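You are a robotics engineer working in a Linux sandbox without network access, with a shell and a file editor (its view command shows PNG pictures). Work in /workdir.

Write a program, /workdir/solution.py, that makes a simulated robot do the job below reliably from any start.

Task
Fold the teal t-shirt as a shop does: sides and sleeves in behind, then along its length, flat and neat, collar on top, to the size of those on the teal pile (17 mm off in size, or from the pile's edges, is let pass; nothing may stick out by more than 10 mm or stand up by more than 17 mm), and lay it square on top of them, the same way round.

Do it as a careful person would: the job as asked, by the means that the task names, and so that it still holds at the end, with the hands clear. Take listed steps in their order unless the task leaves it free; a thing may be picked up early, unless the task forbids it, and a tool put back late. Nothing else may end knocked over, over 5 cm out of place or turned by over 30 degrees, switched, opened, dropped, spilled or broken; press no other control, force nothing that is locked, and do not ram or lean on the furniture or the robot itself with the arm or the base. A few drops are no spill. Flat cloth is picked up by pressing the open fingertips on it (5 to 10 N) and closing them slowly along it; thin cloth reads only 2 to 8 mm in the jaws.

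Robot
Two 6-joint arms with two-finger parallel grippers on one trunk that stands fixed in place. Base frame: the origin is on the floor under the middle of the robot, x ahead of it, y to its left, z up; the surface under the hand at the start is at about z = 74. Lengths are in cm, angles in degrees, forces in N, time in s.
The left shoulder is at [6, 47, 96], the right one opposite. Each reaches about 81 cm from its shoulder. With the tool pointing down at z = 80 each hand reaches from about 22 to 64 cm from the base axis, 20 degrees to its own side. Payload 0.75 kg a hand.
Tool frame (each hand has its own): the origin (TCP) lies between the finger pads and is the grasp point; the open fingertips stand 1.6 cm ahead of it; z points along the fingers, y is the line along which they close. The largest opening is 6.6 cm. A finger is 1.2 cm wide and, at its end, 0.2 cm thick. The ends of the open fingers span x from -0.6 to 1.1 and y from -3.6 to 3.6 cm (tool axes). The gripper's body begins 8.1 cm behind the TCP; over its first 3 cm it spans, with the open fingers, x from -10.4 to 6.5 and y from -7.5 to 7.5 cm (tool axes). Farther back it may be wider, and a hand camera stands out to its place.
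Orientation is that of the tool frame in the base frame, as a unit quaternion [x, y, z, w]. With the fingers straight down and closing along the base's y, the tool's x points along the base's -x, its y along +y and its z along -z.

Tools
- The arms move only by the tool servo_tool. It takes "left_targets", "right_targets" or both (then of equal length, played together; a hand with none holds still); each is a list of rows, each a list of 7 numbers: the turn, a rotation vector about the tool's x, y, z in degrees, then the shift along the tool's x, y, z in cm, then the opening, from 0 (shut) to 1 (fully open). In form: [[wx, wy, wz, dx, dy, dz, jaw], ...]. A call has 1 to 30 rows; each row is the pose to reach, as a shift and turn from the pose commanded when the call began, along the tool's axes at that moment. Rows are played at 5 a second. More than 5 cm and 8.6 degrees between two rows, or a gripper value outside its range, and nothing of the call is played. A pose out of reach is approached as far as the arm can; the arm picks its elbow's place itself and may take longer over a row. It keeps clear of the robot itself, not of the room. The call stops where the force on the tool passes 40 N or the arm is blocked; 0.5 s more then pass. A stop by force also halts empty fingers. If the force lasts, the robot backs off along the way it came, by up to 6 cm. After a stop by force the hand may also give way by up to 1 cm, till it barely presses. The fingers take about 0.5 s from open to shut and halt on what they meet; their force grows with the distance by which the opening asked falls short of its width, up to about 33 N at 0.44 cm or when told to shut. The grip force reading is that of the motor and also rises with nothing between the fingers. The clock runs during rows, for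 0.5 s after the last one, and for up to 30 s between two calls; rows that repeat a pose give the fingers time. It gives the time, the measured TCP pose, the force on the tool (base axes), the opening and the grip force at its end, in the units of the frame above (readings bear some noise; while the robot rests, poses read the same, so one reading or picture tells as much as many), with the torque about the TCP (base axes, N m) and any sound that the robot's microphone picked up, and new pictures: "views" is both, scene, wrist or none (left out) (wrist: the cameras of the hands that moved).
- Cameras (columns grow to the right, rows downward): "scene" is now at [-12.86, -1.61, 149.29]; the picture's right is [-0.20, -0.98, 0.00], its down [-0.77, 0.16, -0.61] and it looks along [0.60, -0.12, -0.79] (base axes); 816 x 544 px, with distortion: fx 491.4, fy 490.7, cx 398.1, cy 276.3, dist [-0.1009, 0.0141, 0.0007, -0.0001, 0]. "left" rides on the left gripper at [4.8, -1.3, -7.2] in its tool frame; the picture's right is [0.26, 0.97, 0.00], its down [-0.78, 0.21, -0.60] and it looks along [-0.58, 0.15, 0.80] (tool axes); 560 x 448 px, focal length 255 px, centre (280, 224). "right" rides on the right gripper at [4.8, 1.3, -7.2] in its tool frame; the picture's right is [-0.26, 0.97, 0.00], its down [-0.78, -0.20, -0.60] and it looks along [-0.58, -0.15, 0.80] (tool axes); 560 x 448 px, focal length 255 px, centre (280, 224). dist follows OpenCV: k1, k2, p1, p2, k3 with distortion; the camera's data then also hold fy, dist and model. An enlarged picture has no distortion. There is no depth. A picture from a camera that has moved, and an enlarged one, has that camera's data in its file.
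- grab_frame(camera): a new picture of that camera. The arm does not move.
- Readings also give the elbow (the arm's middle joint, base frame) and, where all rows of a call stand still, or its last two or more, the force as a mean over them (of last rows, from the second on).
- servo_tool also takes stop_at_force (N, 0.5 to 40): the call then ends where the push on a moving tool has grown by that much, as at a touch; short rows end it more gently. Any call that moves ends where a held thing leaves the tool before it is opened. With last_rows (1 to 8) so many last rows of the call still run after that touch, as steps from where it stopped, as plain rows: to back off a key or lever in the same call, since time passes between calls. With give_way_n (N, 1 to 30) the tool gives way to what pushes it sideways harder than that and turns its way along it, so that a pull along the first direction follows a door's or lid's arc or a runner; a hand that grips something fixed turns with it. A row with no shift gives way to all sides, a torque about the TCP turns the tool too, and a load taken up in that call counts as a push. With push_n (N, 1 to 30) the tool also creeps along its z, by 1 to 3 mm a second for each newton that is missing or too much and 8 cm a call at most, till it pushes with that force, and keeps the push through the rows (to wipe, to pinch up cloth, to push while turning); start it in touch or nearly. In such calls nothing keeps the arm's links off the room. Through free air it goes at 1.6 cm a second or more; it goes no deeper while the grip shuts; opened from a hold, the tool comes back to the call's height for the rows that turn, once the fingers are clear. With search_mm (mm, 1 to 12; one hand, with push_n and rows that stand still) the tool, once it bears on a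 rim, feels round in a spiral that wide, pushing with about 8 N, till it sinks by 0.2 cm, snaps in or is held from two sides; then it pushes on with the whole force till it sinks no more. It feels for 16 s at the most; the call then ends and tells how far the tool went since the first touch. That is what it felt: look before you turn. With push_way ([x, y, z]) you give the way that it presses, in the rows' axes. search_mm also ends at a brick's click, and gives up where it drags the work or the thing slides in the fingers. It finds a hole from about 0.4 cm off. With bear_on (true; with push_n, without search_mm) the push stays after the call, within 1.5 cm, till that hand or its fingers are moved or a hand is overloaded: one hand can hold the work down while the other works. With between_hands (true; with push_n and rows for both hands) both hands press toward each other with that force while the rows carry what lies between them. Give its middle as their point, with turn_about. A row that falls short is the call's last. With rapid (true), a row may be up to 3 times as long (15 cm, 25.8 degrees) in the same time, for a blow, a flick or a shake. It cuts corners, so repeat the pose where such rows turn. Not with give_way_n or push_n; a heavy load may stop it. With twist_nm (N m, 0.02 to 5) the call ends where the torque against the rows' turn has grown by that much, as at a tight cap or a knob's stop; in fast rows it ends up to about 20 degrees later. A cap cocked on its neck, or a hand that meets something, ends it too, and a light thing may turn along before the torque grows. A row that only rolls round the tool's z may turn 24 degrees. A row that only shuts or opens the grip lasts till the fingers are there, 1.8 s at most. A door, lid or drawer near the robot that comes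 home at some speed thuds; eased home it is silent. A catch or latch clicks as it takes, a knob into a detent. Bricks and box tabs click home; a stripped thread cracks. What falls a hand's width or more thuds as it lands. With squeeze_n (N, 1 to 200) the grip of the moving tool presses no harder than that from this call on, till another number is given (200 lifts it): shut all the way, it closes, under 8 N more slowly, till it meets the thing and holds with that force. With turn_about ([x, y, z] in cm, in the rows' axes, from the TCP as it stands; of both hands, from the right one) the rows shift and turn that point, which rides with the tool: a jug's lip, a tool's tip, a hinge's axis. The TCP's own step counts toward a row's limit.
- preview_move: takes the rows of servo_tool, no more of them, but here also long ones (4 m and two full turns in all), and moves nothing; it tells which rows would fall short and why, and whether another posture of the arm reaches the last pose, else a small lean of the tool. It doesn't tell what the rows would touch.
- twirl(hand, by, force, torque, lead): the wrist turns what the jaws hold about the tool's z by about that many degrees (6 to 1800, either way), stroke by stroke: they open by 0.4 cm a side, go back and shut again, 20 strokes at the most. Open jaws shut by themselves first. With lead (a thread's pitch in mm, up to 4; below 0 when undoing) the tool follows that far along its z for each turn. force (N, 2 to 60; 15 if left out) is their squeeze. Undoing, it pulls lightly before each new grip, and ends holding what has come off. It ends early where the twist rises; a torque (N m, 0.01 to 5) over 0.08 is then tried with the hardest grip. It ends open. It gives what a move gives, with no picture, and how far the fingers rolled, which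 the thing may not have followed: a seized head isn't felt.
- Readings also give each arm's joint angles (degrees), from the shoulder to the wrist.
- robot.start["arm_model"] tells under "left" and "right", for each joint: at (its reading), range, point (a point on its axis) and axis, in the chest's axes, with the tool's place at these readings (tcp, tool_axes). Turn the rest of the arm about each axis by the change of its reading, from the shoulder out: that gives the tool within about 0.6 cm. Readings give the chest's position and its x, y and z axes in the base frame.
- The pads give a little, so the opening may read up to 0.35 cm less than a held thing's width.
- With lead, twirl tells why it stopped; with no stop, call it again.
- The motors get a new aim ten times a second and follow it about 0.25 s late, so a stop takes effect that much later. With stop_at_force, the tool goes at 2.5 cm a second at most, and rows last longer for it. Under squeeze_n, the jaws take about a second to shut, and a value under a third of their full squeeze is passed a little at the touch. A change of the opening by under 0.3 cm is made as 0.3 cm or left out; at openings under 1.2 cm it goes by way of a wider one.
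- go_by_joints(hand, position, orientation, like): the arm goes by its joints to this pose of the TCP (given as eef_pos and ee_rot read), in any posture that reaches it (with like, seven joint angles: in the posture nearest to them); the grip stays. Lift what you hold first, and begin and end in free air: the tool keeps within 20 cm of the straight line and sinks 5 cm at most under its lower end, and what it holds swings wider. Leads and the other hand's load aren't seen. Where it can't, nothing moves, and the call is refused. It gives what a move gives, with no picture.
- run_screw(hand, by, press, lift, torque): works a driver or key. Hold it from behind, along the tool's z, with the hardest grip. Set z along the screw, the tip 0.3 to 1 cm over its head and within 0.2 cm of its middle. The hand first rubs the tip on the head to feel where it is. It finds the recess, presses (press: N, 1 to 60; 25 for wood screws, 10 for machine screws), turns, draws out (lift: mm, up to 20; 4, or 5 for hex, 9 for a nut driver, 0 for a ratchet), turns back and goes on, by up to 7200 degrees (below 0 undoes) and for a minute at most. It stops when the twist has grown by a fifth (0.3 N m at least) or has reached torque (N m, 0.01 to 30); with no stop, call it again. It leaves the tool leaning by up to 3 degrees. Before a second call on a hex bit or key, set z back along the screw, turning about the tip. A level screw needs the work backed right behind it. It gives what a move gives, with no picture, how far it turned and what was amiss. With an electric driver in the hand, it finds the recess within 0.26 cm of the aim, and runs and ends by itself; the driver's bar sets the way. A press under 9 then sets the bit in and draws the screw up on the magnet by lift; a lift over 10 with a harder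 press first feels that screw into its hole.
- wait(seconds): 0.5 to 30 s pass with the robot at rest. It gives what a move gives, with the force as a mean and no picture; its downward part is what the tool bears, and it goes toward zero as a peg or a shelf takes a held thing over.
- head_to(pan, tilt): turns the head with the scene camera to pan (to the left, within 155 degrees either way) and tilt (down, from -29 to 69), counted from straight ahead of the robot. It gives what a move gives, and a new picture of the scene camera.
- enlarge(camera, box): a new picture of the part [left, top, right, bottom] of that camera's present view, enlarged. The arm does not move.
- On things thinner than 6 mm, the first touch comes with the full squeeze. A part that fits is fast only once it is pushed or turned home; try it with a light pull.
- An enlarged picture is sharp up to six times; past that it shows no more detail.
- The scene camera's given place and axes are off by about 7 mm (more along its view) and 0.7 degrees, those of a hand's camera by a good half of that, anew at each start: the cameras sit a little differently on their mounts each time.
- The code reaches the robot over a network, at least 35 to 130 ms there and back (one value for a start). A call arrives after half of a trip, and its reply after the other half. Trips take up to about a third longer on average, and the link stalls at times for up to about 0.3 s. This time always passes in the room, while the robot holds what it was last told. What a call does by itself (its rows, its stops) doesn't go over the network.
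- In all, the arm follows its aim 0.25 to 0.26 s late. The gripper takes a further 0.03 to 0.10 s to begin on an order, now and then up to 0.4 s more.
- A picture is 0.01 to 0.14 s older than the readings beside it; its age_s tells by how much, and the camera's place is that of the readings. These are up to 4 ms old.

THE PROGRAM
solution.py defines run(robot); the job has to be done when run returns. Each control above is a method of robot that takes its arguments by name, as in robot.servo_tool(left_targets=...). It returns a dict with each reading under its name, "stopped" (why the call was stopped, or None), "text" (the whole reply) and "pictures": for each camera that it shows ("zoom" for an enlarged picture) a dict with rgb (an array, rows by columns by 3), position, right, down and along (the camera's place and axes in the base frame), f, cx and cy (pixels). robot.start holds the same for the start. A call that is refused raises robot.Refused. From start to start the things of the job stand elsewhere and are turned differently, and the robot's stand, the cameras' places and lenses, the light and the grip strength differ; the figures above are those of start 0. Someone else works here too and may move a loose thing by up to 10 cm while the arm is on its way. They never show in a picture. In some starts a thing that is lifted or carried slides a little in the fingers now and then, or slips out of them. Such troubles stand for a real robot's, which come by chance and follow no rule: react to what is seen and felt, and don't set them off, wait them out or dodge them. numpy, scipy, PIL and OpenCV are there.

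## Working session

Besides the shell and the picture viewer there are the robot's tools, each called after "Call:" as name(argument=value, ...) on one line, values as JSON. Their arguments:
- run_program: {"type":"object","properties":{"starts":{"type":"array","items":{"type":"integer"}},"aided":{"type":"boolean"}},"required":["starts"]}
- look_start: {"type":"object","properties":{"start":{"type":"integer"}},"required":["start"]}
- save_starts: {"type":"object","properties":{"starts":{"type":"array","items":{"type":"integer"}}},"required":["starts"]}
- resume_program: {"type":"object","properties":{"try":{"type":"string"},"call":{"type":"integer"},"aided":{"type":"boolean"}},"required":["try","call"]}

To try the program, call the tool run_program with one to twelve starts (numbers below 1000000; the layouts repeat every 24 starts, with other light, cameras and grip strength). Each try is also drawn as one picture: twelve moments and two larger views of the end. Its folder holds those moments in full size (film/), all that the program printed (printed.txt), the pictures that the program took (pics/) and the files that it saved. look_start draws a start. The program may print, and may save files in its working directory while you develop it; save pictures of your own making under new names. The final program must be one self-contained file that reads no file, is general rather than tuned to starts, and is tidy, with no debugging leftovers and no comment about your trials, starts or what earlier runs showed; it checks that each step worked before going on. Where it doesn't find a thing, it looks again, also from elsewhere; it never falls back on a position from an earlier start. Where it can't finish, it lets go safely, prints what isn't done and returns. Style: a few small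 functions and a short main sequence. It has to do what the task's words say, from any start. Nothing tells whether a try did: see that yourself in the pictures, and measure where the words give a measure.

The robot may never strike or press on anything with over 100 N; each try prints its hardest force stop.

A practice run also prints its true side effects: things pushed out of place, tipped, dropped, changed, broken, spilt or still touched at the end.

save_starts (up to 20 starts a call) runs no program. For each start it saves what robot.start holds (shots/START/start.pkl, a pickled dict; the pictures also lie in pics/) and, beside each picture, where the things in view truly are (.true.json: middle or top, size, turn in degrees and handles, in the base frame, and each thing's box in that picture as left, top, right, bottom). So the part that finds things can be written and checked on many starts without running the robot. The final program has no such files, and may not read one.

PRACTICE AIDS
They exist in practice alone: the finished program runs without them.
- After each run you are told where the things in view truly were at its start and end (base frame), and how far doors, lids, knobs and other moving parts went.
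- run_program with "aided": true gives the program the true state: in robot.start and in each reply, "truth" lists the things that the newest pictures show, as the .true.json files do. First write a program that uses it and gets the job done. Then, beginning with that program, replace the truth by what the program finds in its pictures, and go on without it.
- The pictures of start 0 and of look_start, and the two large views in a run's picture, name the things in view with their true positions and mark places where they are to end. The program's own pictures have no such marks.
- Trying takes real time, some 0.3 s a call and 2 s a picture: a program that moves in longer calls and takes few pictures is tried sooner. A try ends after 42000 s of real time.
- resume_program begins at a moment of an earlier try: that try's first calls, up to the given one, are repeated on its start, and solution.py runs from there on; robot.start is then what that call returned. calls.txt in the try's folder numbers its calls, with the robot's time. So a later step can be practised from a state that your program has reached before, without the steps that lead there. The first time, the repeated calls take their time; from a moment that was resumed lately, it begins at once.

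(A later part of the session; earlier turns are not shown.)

Call:
run_program(starts=[62,63,64,65,66,67,68,69,70,71,73,74], aided=true)

```text
start 62: the program ran to its end; ended at 349 s after 193 calls; force stops 0; side effects: te pile was pushed out of place; picture: runs/027_start62/film.png
truly, at the start (base frame, cm): teal t-shirt middle [44.1, -0.5, 76.2], its own corners (two of the hem, then the upper outer ends) [[39.9, -4.3, 74.3], [44.3, 0.1, 74.2], [49.1, -5.5, 74.1], [36.4, 9.1, 74.2]], the middle of its top edge [47.4, 4.2, 74.2], 22% lying open; folded teal t-shirt middle [44.9, -25.2, 77.1], turned -104.0 degrees; folded teal t-shirt middle [45.9, -25.3, 75.0], turned -106.0 degrees
truly, at the end (base frame, cm): teal t-shirt middle [52.3, -25.6, 79.2], its own corners (two of the hem, then the upper outer ends) [[51.8, -19.2, 75.6], [54.1, -30.0, 78.4], [52.4, -30.7, 80.8], [53.8, -14.2, 74.5]], the middle of its top edge [54.2, -26.6, 78.3], 25% lying open
The shirt lies folded on the pile.
Not done: the pile cannot be made out.

start 63: the program ran to its end; ended at 329 s after 197 calls; force stops 0; side effects: te pile was pushed out of place; picture: runs/027_start63/film.png
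truly, at the start (base frame, cm): teal t-shirt middle [55.7, 6.8, 76.2], its own corners (two of the hem, then the upper outer ends) [[52.0, 2.6, 74.3], [55.8, 7.5, 74.2], [61.2, 2.5, 74.1], [47.0, 15.6, 74.2]], the middle of its top edge [58.5, 11.9, 74.2], 22% lying open; folded teal t-shirt middle [54.7, -14.6, 77.1], turned -118.0 degrees; folded teal t-shirt middle [55.6, -14.3, 75.0], turned -121.0 degrees
truly, at the end (base frame, cm): teal t-shirt middle [41.2, 21.3, 75.0], its own corners (two of the hem, then the upper outer ends) [[40.0, 10.0, 74.5], [23.6, 6.3, 74.5], [42.1, 30.4, 75.0], [62.1, 22.5, 75.1]], the middle of its top edge [44.8, 37.4, 74.6], 57% lying open
The shirt is not folded onto the pile: the fingers miss the cloth.
Not done: the pile cannot be made out.

start 64: the program ran to its end; ended at 488 s after 288 calls; force stops 0; side effects: te pile was pushed out of place; te pile was pushed out of place; picture: runs/027_start64/film.png
truly, at the start (base frame, cm): teal t-shirt middle [42.4, 6.3, 76.2], its own corners (two of the hem, then the upper outer ends) [[37.3, 4.2, 74.3], [42.9, 6.8, 74.2], [45.4, -0.1, 74.1], [38.6, 18.0, 74.1]], the middle of its top edge [47.2, 9.6, 74.2], 22% lying open; folded teal t-shirt middle [40.8, -31.3, 77.1], turned -84.0 degrees; folded teal t-shirt middle [42.0, -30.4, 75.0], turned -86.0 degrees
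truly, at the end (base frame, cm): teal t-shirt middle [43.8, 19.7, 74.6], its own corners (two of the hem, then the upper outer ends) [[36.2, -2.5, 74.7], [53.5, -0.9, 74.2], [61.6, 28.9, 74.1], [44.1, 27.6, 75.1]], the middle of its top edge [39.4, 38.0, 74.2], 66% lying open
The shirt is not folded onto the pile: the sides do not fold.
Not done: the pile cannot be made out.

start 65: the program ran to its end; ended at 291 s after 165 calls; force stops 0; side effects: none; picture: runs/027_start65/film.png
truly, at the start (base frame, cm): teal t-shirt middle [46.7, 12.3, 76.2], its own corners (two of the hem, then the upper outer ends) [[41.4, 10.7, 74.3], [47.2, 12.8, 74.2], [49.1, 5.7, 74.1], [44.0, 24.3, 74.1]], the middle of its top edge [51.8, 15.1, 74.2], 22% lying open; folded teal t-shirt middle [47.5, -25.6, 77.1], turned -104.0 degrees; folded teal t-shirt middle [48.5, -25.6, 75.0], turned -107.0 degrees
truly, at the end (base frame, cm): teal t-shirt middle [44.4, -25.3, 78.7], its own corners (two of the hem, then the upper outer ends) [[53.2, -20.2, 78.9], [48.9, -30.7, 78.8], [41.7, -30.3, 79.1], [54.8, -17.0, 74.1]], the middle of its top edge [56.4, -29.5, 79.2], 36% lying open
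The shirt lies folded on the pile.

start 66: the program ran to its end; ended at 315 s after 179 calls; force stops 0; side effects: te pile was pushed out of place; te pile was pushed out of place; picture: runs/027_start66/film.png
truly, at the start (base frame, cm): teal t-shirt middle [46.6, 13.2, 76.2], its own corners (two of the hem, then the upper outer ends) [[42.3, 9.8, 74.3], [46.9, 13.9, 74.2], [51.3, 8.0, 74.1], [39.6, 23.4, 74.2]], the middle of its top edge [50.2, 17.8, 74.2], 22% lying open; folded teal t-shirt middle [52.2, -17.7, 77.1], turned -102.0 degrees; folded teal t-shirt middle [53.2, -17.8, 75.0], turned -105.0 degrees
truly, at the end (base frame, cm): teal t-shirt middle [43.6, 21.5, 75.6], its own corners (two of the hem, then the upper outer ends) [[52.5, 42.7, 74.3], [54.9, 30.5, 74.6], [40.6, 15.5, 78.5], [43.0, 29.2, 74.1]], the middle of its top edge [31.8, 12.0, 74.3], 35% lying open
The shirt is not folded onto the pile: the pile cannot be made out.
Not done: the pile cannot be made out.

start 67: the program ran to its end; ended at 451 s after 299 calls; force stops 0; side effects: te pile was pushed out of place; te pile was pushed out of place; picture: runs/027_start67/film.png
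truly, at the start (base frame, cm): teal t-shirt middle [51.6, 6.7, 76.2], its own corners (two of the hem, then the upper outer ends) [[47.0, 3.5, 74.3], [51.9, 7.4, 74.2], [56.0, 1.3, 74.1], [45.1, 17.2, 74.2]], the middle of its top edge [55.4, 11.1, 74.2], 22% lying open; folded teal t-shirt middle [43.9, -29.6, 77.1], turned -101.0 degrees; folded teal t-shirt middle [44.9, -29.9, 75.0], turned -103.0 degrees
truly, at the end (base frame, cm): teal t-shirt middle [42.5, 21.2, 75.8], its own corners (two of the hem, then the upper outer ends) [[46.7, 28.4, 74.8], [51.6, 27.0, 74.2], [49.5, 34.2, 74.1], [35.1, 8.3, 78.3]], the middle of its top edge [37.6, 21.1, 75.8], 31% lying open
The shirt is not folded onto the pile: the pile cannot be made out.
Not done: the pile cannot be made out.

start 68: the program ran to its end; ended at 377 s after 202 calls; force stops 0; side effects: te pile was pushed out of place; picture: runs/027_start68/film.png
truly, at the start (base frame, cm): teal t-shirt middle [46.8, -10.6, 76.2], its own corners (two of the hem, then the upper outer ends) [[41.9, -13.3, 74.3], [47.2, -10.0, 74.2], [50.5, -16.6, 74.1], [41.7, 0.6, 74.1]], the middle of its top edge [51.2, -6.8, 74.2], 22% lying open; folded teal t-shirt middle [41.0, -39.8, 77.1], turned -89.0 degrees; folded teal t-shirt middle [42.0, -39.4, 75.0], turned -91.0 degrees
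truly, at the end (base frame, cm): teal t-shirt middle [27.1, -1.7, 74.7], its own corners (two of the hem, then the upper outer ends) [[44.4, -10.1, 74.4], [33.9, -17.3, 74.8], [26.9, 8.3, 74.5], [20.5, 4.2, 76.0]], the middle of its top edge [18.8, 16.0, 74.2], 49% lying open; brown carton right bottom flap middle [27.8, 85.0, 74.5], turned to -0.0 degrees (shut 90.0, open 0.0)
truly, parts that move: brown carton right bottom flap turns from 90 (shut) to 0 (open) degrees: -0 at the start, -0 to -0 on the way, -0 at the end; brown carton right wall turns from 90 (shut) to 0 (open) degrees: 2 at the start, 2 to 2 on the way, 2 at the end; brown carton back bottom flap turns from 90 (shut) to 0 (open) degrees: 0 at the start, 0 to 0 on the way, 0 at the end; brown carton back top flap turns from 90 (shut) to 0 (open) degrees: 0 at the start, 0 to 0 on the way, 0 at the end; brown carton back wall turns from 90 (shut) to 0 (open) degrees: 178 at the start, 178 to 178 on the way, 178 at the end
The shirt is not folded onto the pile: the pile does not go up to the shirt.
Not done: the pile cannot be made out.

start 69: the program ran to its end; ended at 310 s after 173 calls; force stops 0; side effects: te pile was pushed out of place; picture: runs/027_start69/film.png
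truly, at the start (base frame, cm): teal t-shirt middle [45.4, -3.2, 76.2], its own corners (two of the hem, then the upper outer ends) [[40.5, -5.8, 74.3], [45.8, -2.6, 74.2], [49.0, -9.3, 74.1], [40.5, 8.0, 74.2]], the middle of its top edge [49.8, 0.5, 74.2], 22% lying open; folded teal t-shirt middle [42.4, -45.6, 77.1], turned -118.0 degrees; folded teal t-shirt middle [43.3, -45.2, 75.0], turned -121.0 degrees
truly, at the end (base frame, cm): teal t-shirt middle [38.7, 16.2, 75.9], its own corners (two of the hem, then the upper outer ends) [[43.1, 28.6, 74.2], [43.6, 27.9, 76.8], [44.1, 17.6, 74.1], [43.1, 20.4, 74.6]], the middle of its top edge [28.6, 10.4, 74.2], 23% lying open; brown carton right bottom flap middle [22.8, 85.0, 74.5], turned to -0.0 degrees (shut 90.0, open 0.0)
truly, parts that move: brown carton right bottom flap turns from 90 (shut) to 0 (open) degrees: -0 at the start, -0 to -0 on the way, -0 at the end; brown carton right wall turns from 90 (shut) to 0 (open) degrees: 2 at the start, 2 to 2 on the way, 2 at the end; brown carton back top flap turns from 90 (shut) to 0 (open) degrees: 0 at the start, 0 to 0 on the way, 0 at the end; brown carton back wall turns from 90 (shut) to 0 (open) degrees: 178 at the start, 178 to 178 on the way, 178 at the end; brown carton back bottom flap turns from 90 (shut) to 0 (open) degrees: 0 at the start, 0 to 0 on the way, 0 at the end
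The shirt is not folded onto the pile: the pile cannot be made out.
Not done: the pile cannot be made out.

start 70: the program ran to its end; ended at 359 s after 205 calls; force stops 0; side effects: te pile was pushed out of place; te pile was pushed out of place; picture: runs/027_start70/film.png
truly, at the start (base frame, cm): teal t-shirt middle [39.5, 7.6, 76.2], its own corners (two of the hem, then the upper outer ends) [[34.1, 6.1, 74.3], [40.0, 8.1, 74.2], [41.8, 0.9, 74.1], [37.0, 19.6, 74.1]], the middle of its top edge [44.6, 10.3, 74.2], 22% lying open; folded teal t-shirt middle [52.6, -20.5, 77.1], turned -59.0 degrees; folded teal t-shirt middle [53.2, -20.0, 75.0], turned -62.0 degrees
truly, at the end (base frame, cm): teal t-shirt middle [38.2, 29.8, 74.8], its own corners (two of the hem, then the upper outer ends) [[44.6, 8.6, 76.1], [34.8, 7.4, 74.7], [41.7, 38.5, 74.7], [36.9, 40.7, 76.3]], the middle of its top edge [38.3, 49.7, 74.2], 56% lying open
The shirt is not folded onto the pile: the pile cannot be made out.
Not done: the pile cannot be made out.

start 71: the program ran to its end; ended at 278 s after 166 calls; force stops 0; side effects: te pile was pushed out of place; te pile was pushed out of place; picture: runs/027_start71/film.png
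truly, at the start (base frame, cm): teal t-shirt middle [47.3, 6.5, 76.2], its own corners (two of the hem, then the upper outer ends) [[41.9, 4.9, 74.3], [47.8, 7.0, 74.2], [49.6, -0.2, 74.1], [44.7, 18.5, 74.1]], the middle of its top edge [52.4, 9.2, 74.2], 22% lying open; folded teal t-shirt middle [41.6, -23.8, 77.1], turned -120.0 degrees; folded teal t-shirt middle [42.4, -23.5, 75.0], turned -122.0 degrees
truly, at the end (base frame, cm): teal t-shirt middle [44.0, 25.9, 75.4], its own corners (two of the hem, then the upper outer ends) [[47.3, 34.3, 74.7], [59.6, 43.9, 74.4], [51.4, 34.5, 74.5], [29.1, 18.0, 76.0]], the middle of its top edge [37.4, 17.7, 74.8], 45% lying open
The shirt is not folded onto the pile: the pile cannot be made out.
Not done: the pile cannot be made out.

start 73: the program ran to its end; ended at 351 s after 183 calls; force stops 0; side effects: te pile was pushed out of place; te pile was pushed out of place; picture: runs/027_start73/film.png
truly, at the start (base frame, cm): teal t-shirt middle [40.1, -4.4, 76.2], its own corners (two of the hem, then the upper outer ends) [[34.5, -4.5, 74.3], [40.7, -4.0, 74.2], [40.6, -11.4, 74.1], [40.6, 7.9, 74.2]], the middle of its top edge [45.7, -3.0, 74.2], 22% lying open; folded teal t-shirt middle [39.6, -25.3, 77.1], turned -83.0 degrees; folded teal t-shirt middle [40.7, -24.3, 75.0], turned -86.0 degrees
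truly, at the end (base frame, cm): teal t-shirt middle [42.9, 21.2, 74.6], its own corners (two of the hem, then the upper outer ends) [[37.7, 0.3, 74.7], [48.7, -1.0, 74.2], [62.2, 27.0, 74.1], [44.5, 31.2, 74.8]], the middle of its top edge [41.0, 40.9, 74.3], 69% lying open
truly, parts that move: brown carton back top flap turns from 90 (shut) to 0 (open) degrees: 0 at the start, 0 to 0 on the way, 0 at the end
The shirt is not folded onto the pile: the sides do not fold.
Not done: the pile cannot be made out.

start 74: the program ran to its end; ended at 298 s after 151 calls; force stops 0; side effects: none; picture: runs/027_start74/film.png
truly, at the start (base frame, cm): teal t-shirt middle [42.7, 12.5, 76.2], its own corners (two of the hem, then the upper outer ends) [[37.2, 12.4, 74.3], [43.4, 12.9, 74.2], [43.3, 5.5, 74.1], [43.3, 24.8, 74.2]], the middle of its top edge [48.4, 13.8, 74.2], 22% lying open; folded teal t-shirt middle [39.5, -22.3, 77.1], turned -96.0 degrees; folded teal t-shirt middle [40.5, -22.6, 75.0], turned -99.0 degrees
truly, at the end (base frame, cm): teal t-shirt middle [39.6, 18.0, 74.9], its own corners (two of the hem, then the upper outer ends) [[29.1, 1.8, 75.5], [42.0, 15.0, 76.7], [63.9, 25.7, 74.5], [40.8, 24.5, 74.9]], the middle of its top edge [39.8, 35.5, 74.2], 54% lying open
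The shirt is not folded onto the pile: the shirt does not lie flat.
```

```bash
cd /workdir; for s in 62 63 64 65; do echo "== $s"; grep -v '^  t=' runs/027_start$s/log.txt | cut -c1-190 | grep -v "pile?" | head -70; done
```

```text
== 62
[0|0] variant {'sleeve': 3, 'lenient': True, 'real': 4500}
[73|30] home [ 44.6  -25.27] -15.018363952636719 [ 0.38 -1.03 -0.17 -0.71 -1.57 -0.37  0.08  0.38  0.25 -0.13 -0.53 -0.39]
[75|30] look 03_make_room area 339 top_z 80.5
[610|52] look 04_make_room area 417 top_z 80.0
[613|52] pile [ 44.61 -25.29] -14.9 off 6.26 [90.   14.   -0.15 -2.7 ]
[640|63] expect [ 50.66 -12.49] -52.7
[642|63] pile [ 49.67 -14.73] -54.9 off 3.00 [ 0.   7.   0.  -2.7]
[667|74] expect [ 52.7  -21.05] -73.8
[669|74] pile [ 52.76 -19.66] -69.6 off 3.29 [270.    9.    0.   -2.7]
[691|83] expect [ 43.85 -20.96] -93.9
[693|83] pile [ 44.79 -19.45] -103.8 off 1.15 [90.    7.    0.15 -1.4 ]
[712|92] expect [ 51.08 -22.68] -113.6
[715|92] pile [ 49.82 -22.23] -112.5 off 2.40 [90.    1.5   0.15 -1.4 ]
[735|101] expect [ 51.1  -23.03] -114.6
[737|101] pile [ 50.3  -22.56] -115.5 off 2.56 [270.    9.    0.    2.7]
[759|110] expect [ 41.54 -20.48] -91.2
[761|110] pile [ 41.67 -20.23] -94.3 off 0.36 None
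[763|110] look 05_make_room area 417 top_z 80.0
[1222|131] look 06_spread area 597 top_z 77.8
[1506|140] span 49.183555360443236 47.183555360443236
[1830|150] look 07_spread area 839 top_z 77.7
[1830|150] diag [50.23 37.39] 37.55250257710607 0.9878048780487805
[2107|159] span 36.13622986288127 35.13622986288127
[2416|173] look 08_fold_sides area 1018 top_z 77.0
[2416|173] flat [44.06 41.36] [84.45 62.75 75.77  0.98  0.95  1.  ] [-10.84   1.89] face 0.042 umin -14.1 True False
[2711|190] span 38.4 35.31181985253475
[3080|208] look 09_fold_sides area 1114 top_z 77.3
[3080|208] flat [40.47 41.72] [86.72 87.97 84.13  1.    0.97  1.  ] [0.69 0.12] face 0.007 umin -9.4 True True
[3080|208] first fold [-9.44 -8.45] [7.9 8.6 8.8 8.8 9.  9.1 9.  9.  9.  9.2 9.5]
[3427|227] look 10_fold_sides area 809 top_z 77.3
[3427|227] strip [42.22 40.89] [82.04 43.7  19.29  1.05] True [ 8.1  9.2  9.6  9.8 10.  10.1 10.  10.  10.1 10.   9.5  9.1  8.8  8.2] [ 9.2 11.4 10.1  9.3  9.3  9.   9.1  9.3  9.4  9.6  9.3 
[3560|242] look 12_line_up area 842 top_z 77.4
[3560|242] strip [39.   50.94] [90.36 43.66 20.    1.21] True [ 8.   9.1  9.5  9.8 10.2 10.3 10.4 10.3 10.5 10.6 10.1  9.8  9.7  9.1] [ 9.  11.3 10.2  9.3  9.3  9.1  9.3  9.7  9.9 10.2 10.1 
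[3563|242] pile [ 41.67 -20.22] -94.3 off 0.36 None
[3565|242] pile [ 41.67 -20.23] -94.3 off 7.12 [180.    11.    -0.15   0.6 ]
[3590|253] expect [40.22 -9.2 ] -87.7
[3593|253] pile [41.56 -8.74] -93.6 off 1.75 [270.     2.7   -0.15   1.4 ]
[3614|262] expect [38.85 -9.07] -89.8
[3616|262] pile [38.15 -8.46] -92.3 off 0.62 None
[3617|262] 13_z_station TRUE 77.4 [[8.6, -57.4], [8.4, -15.4], [-10.5, -16.3], [-3.9, -59.0]] [  1.24 -58.05] [[-9.1, -17.2], [2.6, -17.8], [-4.2, -47.8], [3.4, -48.4]]
[3737|271] held at {'left': array([  7.74, -40.65]), 'right': array([ -7.11, -41.5 ])}
[3805|274] look 14_draw_hem_onto_pile area 709 top_z 83.3
[3805|274] tail off -0.8812418363860477
[3998|283] look 15_fold_collar_over area 974 top_z 80.7
[4001|283] 16_z_drawn TRUE 80.7 [[9.2, 5.6], [-11.1, 6.2], [-6.1, -36.0], [6.5, -35.0]] [ -0.95 -35.42] [[-10.3, 6.0], [3.6, 4.5], [-5.9, -24.9], [1.5, -25.4]]
[4001|283] yoke [ -0.61 -36.7 ] -0.3989771404529705 1.0
[4001|283] depth {'left': np.float64(6.75), 'right': np.float64(8.75)}
[4215|293] held at {'left': array([ 6.48, -6.27]), 'right': array([-7.33, -9.2 ])}
[4597|306] look 17_check_result area 583 top_z 82.9
[4599|306] 18_z_laid TRUE 82.9 [[8.3, 6.9], [-15.8, 5.7], [-15.2, -10.7], [8.8, -11.9]] [-0.65  9.92] [[-10.2, 6.6], [3.6, 4.3], [0.8, -3.6], [-10.9, 3.7]]
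[4808|323] look 19_check_result area 582 top_z 82.2
[4811|323] 20_z_laid TRUE 82.2 [[7.2, 7.9], [-15.7, 5.6], [-15.2, -10.7], [8.9, -12.7]] [-0.65  9.92] [[-10.2, 6.6], [3.6, 4.3], [0.8, -3.6], [-10.9, 3.7]]
[4813|323] pile [38.96 -7.8 ] -93.0 off 6.56 [ 0.  23.   0.   2.7]
[4962|336] expect [ 49.79 -28.09] -30.9
[4964|336] pile [ 49.94 -24.96] -30.9 off 1.91 [180.    5.5   0.    2.7]
[5078|345] expect [ 44.9  -22.77] -16.0
== 63
[0|0] variant {'sleeve': 1, 'lenient': True, 'real': 4500}
[69|29] home [ 57.25 -14.22] -29.898906707763672 [-3.63  0.88 -0.25  1.79  6.83 -0.21  0.19  0.06  0.16 -0.09  0.02 -0.1 ]
[71|29] look 03_make_room area 401 top_z 80.5
[690|50] look 04_make_room area 314 top_z 80.8
[693|50] pile [ 57.26 -14.24] -29.9 off 5.06 [180.    11.    -0.15  -2.7 ]
[713|60] expect [48.29 -7.67] -59.6
[715|60] pile [49.05 -7.92] -60.9 off 4.50 [ 0.   11.    0.15  0.  ]
[739|70] expect [ 52.96 -18.34] -60.9
[741|70] pile [ 55.02 -18.35] -65.0 off 4.03 [270.    9.    0.   -2.7]
[766|79] expect [ 46.25 -20.34] -89.3
[768|79] pile [ 47.6 -18.7] -94.2 off 1.83 [270.     5.5   -0.15   0.6 ]
[786|88] expect [ 42.06 -19.28] -90.9
[789|88] pile [ 43.03 -18.54] -96.9 off 0.81 None
[790|88] look 05_make_room area 314 top_z 80.8
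[864|96] MISS ['left']
[1237|112] look 06_spread area 718 top_z 78.0
[1420|121] span 43.691363296223756 41.691363296223756
[1733|132] look 07_spread area 755 top_z 77.9
[1733|132] diag [48.31 40.6 ] 38.775435929867086 0.6829268292682927
[1733|132] TROUBLE the shirt does not open
[1793|137] look 08_spread area 884 top_z 77.2
[2065|152] look 09_spread area 683 top_z 79.6
[2254|161] span 44.54345204295212 42.54345204295212
[2468|171] look 10_spread area 846 top_z 78.7
[2468|171] diag [51.11 39.18] 49.29530859319315 0.8170731707317073
[2624|179] MISS ['left']
[2782|186] span 39.54722496438873 38.54722496438873
[3041|199] look 11_fold_sides area 1187 top_z 77.1
[3042|199] flat [46.24 43.45] [89.91 83.96 74.95  0.83  0.65  0.97] [-12.93  -0.3 ] face 0.016 umin -18.2 False False
[3042|199] TROUBLE the shirt does not lie flat
[3045|199] look 12_spread area 1187 top_z 77.1
[3076|208] MISS ['left']
[3140|215] MISS ['left']
[3405|231] look 13_spread area 827 top_z 78.1
[3612|240] span 48.48576969311365 46.48576969311365
[3842|250] look 14_spread area 917 top_z 77.9
[3842|250] diag [55.23 35.93] 40.36754339771332 0.7926829268292683
[4037|258] MISS ['left']
[4233|265] span 38.7454785432012 37.7454785432012
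[4489|278] look 15_fold_sides area 952 top_z 78.0
[4489|278] flat [47.61 39.84] [ 85.23 104.09  68.32   0.79   0.5    1.  ] [-20.05  10.49] face 0.006 umin -21.0 False False
[4489|278] TROUBLE the shirt does not lie flat
[4492|278] look 16_spread area 952 top_z 78.0
[4518|286] MISS ['left']
[4578|293] MISS ['left']
[4666|300] MISS ['left']
[4692|302] TROUBLE the fingers miss the cloth
[4704|306] pile [ 43.03 -18.54] -96.9 off 5.31 [0.  7.  0.  2.7]
[4729|316] expect [ 43.35 -25.53] -78.0
[4731|316] pile [ 43.82 -25.71] -83.6 off 6.31 [90.  18.   0.   2.7]
[4763|325] expect [ 59.3  -16.52] -35.0
== 64
[0|0] variant {'sleeve': 2, 'lenient': True, 'real': 4500}
[67|28] home [ 40.41 -28.27] 6.6240315437316895 [ 0.65  2.8  -1.8   2.29 -0.45  4.34  0.47 -0.49 -0.26 -2.07  3.93  0.37]
[69|28] look 03_make_room area 303 top_z 80.5
[529|49] look 04_make_room area 378 top_z 80.6
[531|49] pile [ 40.42 -28.26] 6.8 off 8.06 [90.   18.   -0.15 -2.7 ]
[559|60] expect [ 43.27 -10.28] -41.8
[561|60] pile [ 44.83 -12.2 ] -42.9 off 3.92 [ 0.    9.   -0.15 -2.7 ]
[594|70] expect [ 51.09 -18.8 ] -67.2
[596|70] pile [ 50.85 -16.57] -53.4 off 3.05 [ 0.    2.7  -0.15 -2.7 ]
[621|80] expect [ 52.66 -18.61] -60.7
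[623|80] pile [ 52.43 -17.27] -55.6 off 3.36 [270.   11.    0.   -2.7]
[650|90] expect [ 42.06 -20.94] -85.3
[652|90] pile [ 46.17 -19.39] -86.5 off 1.36 [270.    4.    0.   -1.4]
[672|98] expect [ 42.17 -19.44] -92.1
[675|98] pile [ 46.54 -18.75] -91.4 off 1.54 [0.   2.7  0.15 0.6 ]
[695|107] expect [ 46.11 -21.44] -89.8
[696|107] pile [ 46.84 -19.38] -89.7 off 1.55 [270.     5.5   -0.15   0.  ]
[715|115] expect [ 41.34 -20.23] -89.7
[717|115] pile [ 45.84 -19.21] -94.0 off 1.28 [90.    7.    0.15  2.7 ]
[736|123] expect [ 52.9  -19.59] -75.1
[738|123] pile [ 53.76 -20.4 ] -75.1 off 3.57 [270.    11.     0.15  -1.4 ]
[761|132] expect [ 42.64 -20.14] -90.5
[763|132] pile [ 47.94 -18.35] -91.8 off 1.97 [0.   2.7  0.15 0.6 ]
[789|141] expect [ 47.48 -21.04] -90.2
[790|141] pile [ 48.14 -19.95] -90.0 off 1.89 [270.     5.5   -0.15   0.  ]
[813|150] expect [ 42.64 -20.78] -90.0
[814|150] pile [ 44.84 -19.27] -95.2 off 1.01 [270.     2.7   -0.15   1.4 ]
[833|158] expect [ 42.13 -19.52] -91.4
[835|158] pile [ 41.21 -18.66] -101.3 off 0.94 None
[837|158] look 05_make_room area 378 top_z 80.6
[1146|174] look 06_spread area 590 top_z 78.8
[1355|182] MISS ['right']
[1552|189] span 47.31501143435636 45.31501143435636
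[1861|199] look 07_spread area 836 top_z 77.7
[1861|199] diag [50.21 37.54] 40.774909290558284 0.975609756097561
[2104|207] span 36.87525286054876 35.87525286054876
[2383|220] look 08_fold_sides area 1111 top_z 77.4
[2383|220] flat [42.71 41.45] [87.79 84.81 88.86  1.    1.    1.  ] [-3.11  1.29] face 0.035 umin -13.9 True False
[2418|229] MISS ['right']
[2478|236] MISS ['right']
[2746|252] span 38.4 34.43436444935218
[3076|268] look 09_fold_sides area 1038 top_z 76.9
[3076|268] flat [41.69 41.86] [90.7  91.33 88.33  1.    1.    0.97] [-0.44  1.42] face 0.005 umin -8.8 True False
[3175|277] MISS ['right']
[3343|284] MISS ['right']
[3491|291] span 35 33.54065863905989
[3698|304] look 10_fold_sides area 1051 top_z 76.5
[3698|304] flat [44.4  38.37] [80.15 82.83 73.15  0.88  1.    0.97] [-2.07  1.94] face 0.046 umin -10.4 True False
[3763|312] MISS ['right']
[3856|320] MISS ['right']
[4155|337] span 38.4 34.12162787950262
[4476|353] look 11_fold_sides area 996 top_z 76.8
[4477|353] flat [41.96 41.72] [86.18 85.66 73.46  1.    0.97  0.97] [-0.49  1.96] face 0.011 umin -8.7 True False
[4564|361] MISS ['right']
[4739|369] span 35 33.87055105273766
[4933|382] look 12_fold_sides area 1184 top_z 76.4
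[4933|382] flat [45.66 39.41] [85.95 93.41 73.74  0.79  1.    0.97] [-0.98  3.78] face 0.004 umin -15.3 True False
[4995|390] MISS ['right']
[5130|397] span 35 32.4113378348618
[5273|410] look 13_fold_sides area 1098 top_z 77.8
[5273|410] flat [45.14 38.1 ] [75.78 84.51 72.31  0.98  1.    1.  ] [2.37 3.58] face 0.027 umin -10.9 True True
[5301|419] MISS ['right']
[5352|427] MISS ['right']
[5584|448] span 38.4 33.40690957751485
[5790|463] TROUBLE the sides do not fold
[5792|463] pile [ 41.12 -18.69] -100.6 off 7.15 [180.     5.5    0.15   1.4 ]
[5815|473] expect [ 42.59 -13.33] -92.9
[5817|473] pile [ 42.18 -15.24] -93.4 off 6.67 [ 0.   23.    0.15  2.7 ]
[5850|485] expect [ 49.78 -37.22] -31.3
== 65
[0|0] variant {'sleeve': 3, 'lenient': True, 'real': 4500}
[73|29] home [ 47.61 -25.33] -14.620903015136719 [ 0.24 -0.42 -0.06 -2.09 -0.02  1.14 -0.11 -0.17  0.03  0.06  0.07  0.01]
[75|29] look 03_make_room area 333 top_z 80.5
[648|49] look 04_make_room area 466 top_z 79.6
[650|49] pile [ 47.62 -25.34] -14.7 off 6.27 [90.   11.   -0.15 -2.7 ]
[669|58] expect [ 51.62 -14.96] -44.4
[671|58] pile [ 52.03 -15.27] -45.8 off 3.68 [270.   14.    0.   -2.7]
[692|68] expect [ 39.37 -21.25] -83.6
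[694|68] pile [ 39.15 -21.34] -84.4 off 0.87 None
[696|68] look 05_make_room area 466 top_z 79.6
[970|84] look 06_spread area 482 top_z 78.9
[1368|97] span 44.92200755956618 42.92200755956618
[1686|108] look 07_spread area 818 top_z 78.2
[1686|108] diag [50.33 33.83] 38.89305582864664 1.0
[2058|120] span 35 33.0522298874744
[2330|133] look 08_fold_sides area 1132 top_z 78.3
[2330|133] flat [44.83 38.32] [76.54 69.89 75.34  1.    1.    0.97] [-3.01  0.  ] face 0.060 umin -11.6 True True
[2692|154] span 38.4 37.43148078757638
[3021|170] look 09_fold_sides area 1120 top_z 76.6
[3021|170] flat [41.71 41.68] [87.66 88.19 87.27  0.98  0.97  0.97] [-0.61  0.36] face 0.009 umin -10.0 True True
[3021|170] first fold [-9.87 -8.69] [8.3 8.4 8.8 9.2 9.4 9.5 9.6 9.7 9.8 9.5 9.4]
[3325|187] look 10_fold_sides area 801 top_z 77.8
[3325|187] strip [42.91 40.61] [83.42 43.05 19.07  1.12] True [ 8.6  9.4  9.6  9.8  9.9 10.  10.   9.8  9.7  9.6  9.3  8.7  8.5  8.5] [11.  10.4  9.7  9.7  9.5  9.6  9.6  9.5  9.4  9.4  9.3 
[3462|202] look 12_line_up area 804 top_z 77.7
[3462|202] strip [39.21 51.08] [88.51 43.17 18.99  0.95] True [ 8.6  9.4  9.6  9.8 10.  10.   9.9  9.8  9.7  9.6  9.3  8.9  8.5  8.5] [10.9 10.2  9.5  9.5  9.3  9.5  9.5  9.4  9.4  9.3  9.3 
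[3464|202] pile [ 39.13 -21.33] -84.4 off 0.72 None
[3466|202] pile [ 39.14 -21.33] -84.4 off 7.59 [180.   11.    0.   -0.6]
[3496|212] expect [ 38.7  -10.34] -91.0
[3498|212] pile [ 38.15 -10.2 ] -88.3 off 0.75 None
[3500|212] 13_z_station TRUE 77.7 [[8.0, -18.3], [-9.0, -17.4], [-11.9, -57.4], [5.3, -60.1]] [ -3.28 -60.43] [[-7.4, -19.1], [2.0, -19.1], [-6.6, -48.3], [0.1, -50.9]]
[3612|220] held at {'left': array([  5.79, -40.05]), 'right': array([ -5.95, -41.17])}
[3688|223] look 14_draw_hem_onto_pile area 846 top_z 83.4
[3688|223] tail off 0.6089400906499165
[3839|231] look 15_fold_collar_over area 961 top_z 80.4
[3841|231] 16_z_drawn TRUE 80.4 [[8.9, -34.2], [7.9, 6.2], [-8.5, 6.3], [-7.8, -33.7]] [  0.37 -35.43] [[-7.3, 5.8], [3.0, 5.1], [-4.1, -23.5], [2.9, -25.3]]
[3841|231] yoke [  0.52 -36.38] -0.4396360025382222 1.0
[3841|231] depth {'left': np.float64(7.75), 'right': np.float64(6.25)}
[4009|240] held at {'left': array([ 6.15, -7.17]), 'right': array([-6.58, -6.57])}
[4395|253] look 17_check_result area 568 top_z 82.0
[4398|253] 18_z_laid TRUE 82.0 [[10.0, -10.1], [7.6, 11.6], [-14.9, 6.3], [-10.7, -10.5]] [-0.3  11.71] [[-8.2, 5.9], [3.2, 4.8], [4.9, -2.1], [-11.2, 6.4]]
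[4688|270] look 19_check_result area 559 top_z 81.9
[4691|270] 20_z_laid TRUE 81.9 [[10.1, -10.4], [7.5, 11.3], [-15.2, 6.0], [-10.5, -10.8]] [-0.4  11.62] [[-8.3, 5.7], [3.1, 4.9], [4.9, -2.0], [-11.5, 6.4]]
[4692|270] pile [ 38.79 -10.42] -90.0 off 6.19 [ 0.  23.   0.   2.7]
[4835|282] expect [ 50.65 -30.12] -27.9
[4838|282] pile [ 51.09 -27.98] -26.6 off 1.55 [180.     4.     0.15   2.7 ]
[4901|290] expect [ 47.58 -25.97] -15.8
[4902|290] pile [ 45.44 -24.63] -13.3 off 0.82 None
[4904|290] look 21_run area 626 top_z 81.9
[4906|290] 22_z_laid TRUE 81.9 [[11.0, -10.8], [10.0, 10.9], [-13.0, 7.6], [-9.8, -9.7]] [ 2.22 11.78] [[-6.1, 6.5], [5.1, 4.8], [6.4, -2.3], [-9.6, 7.4]]
```

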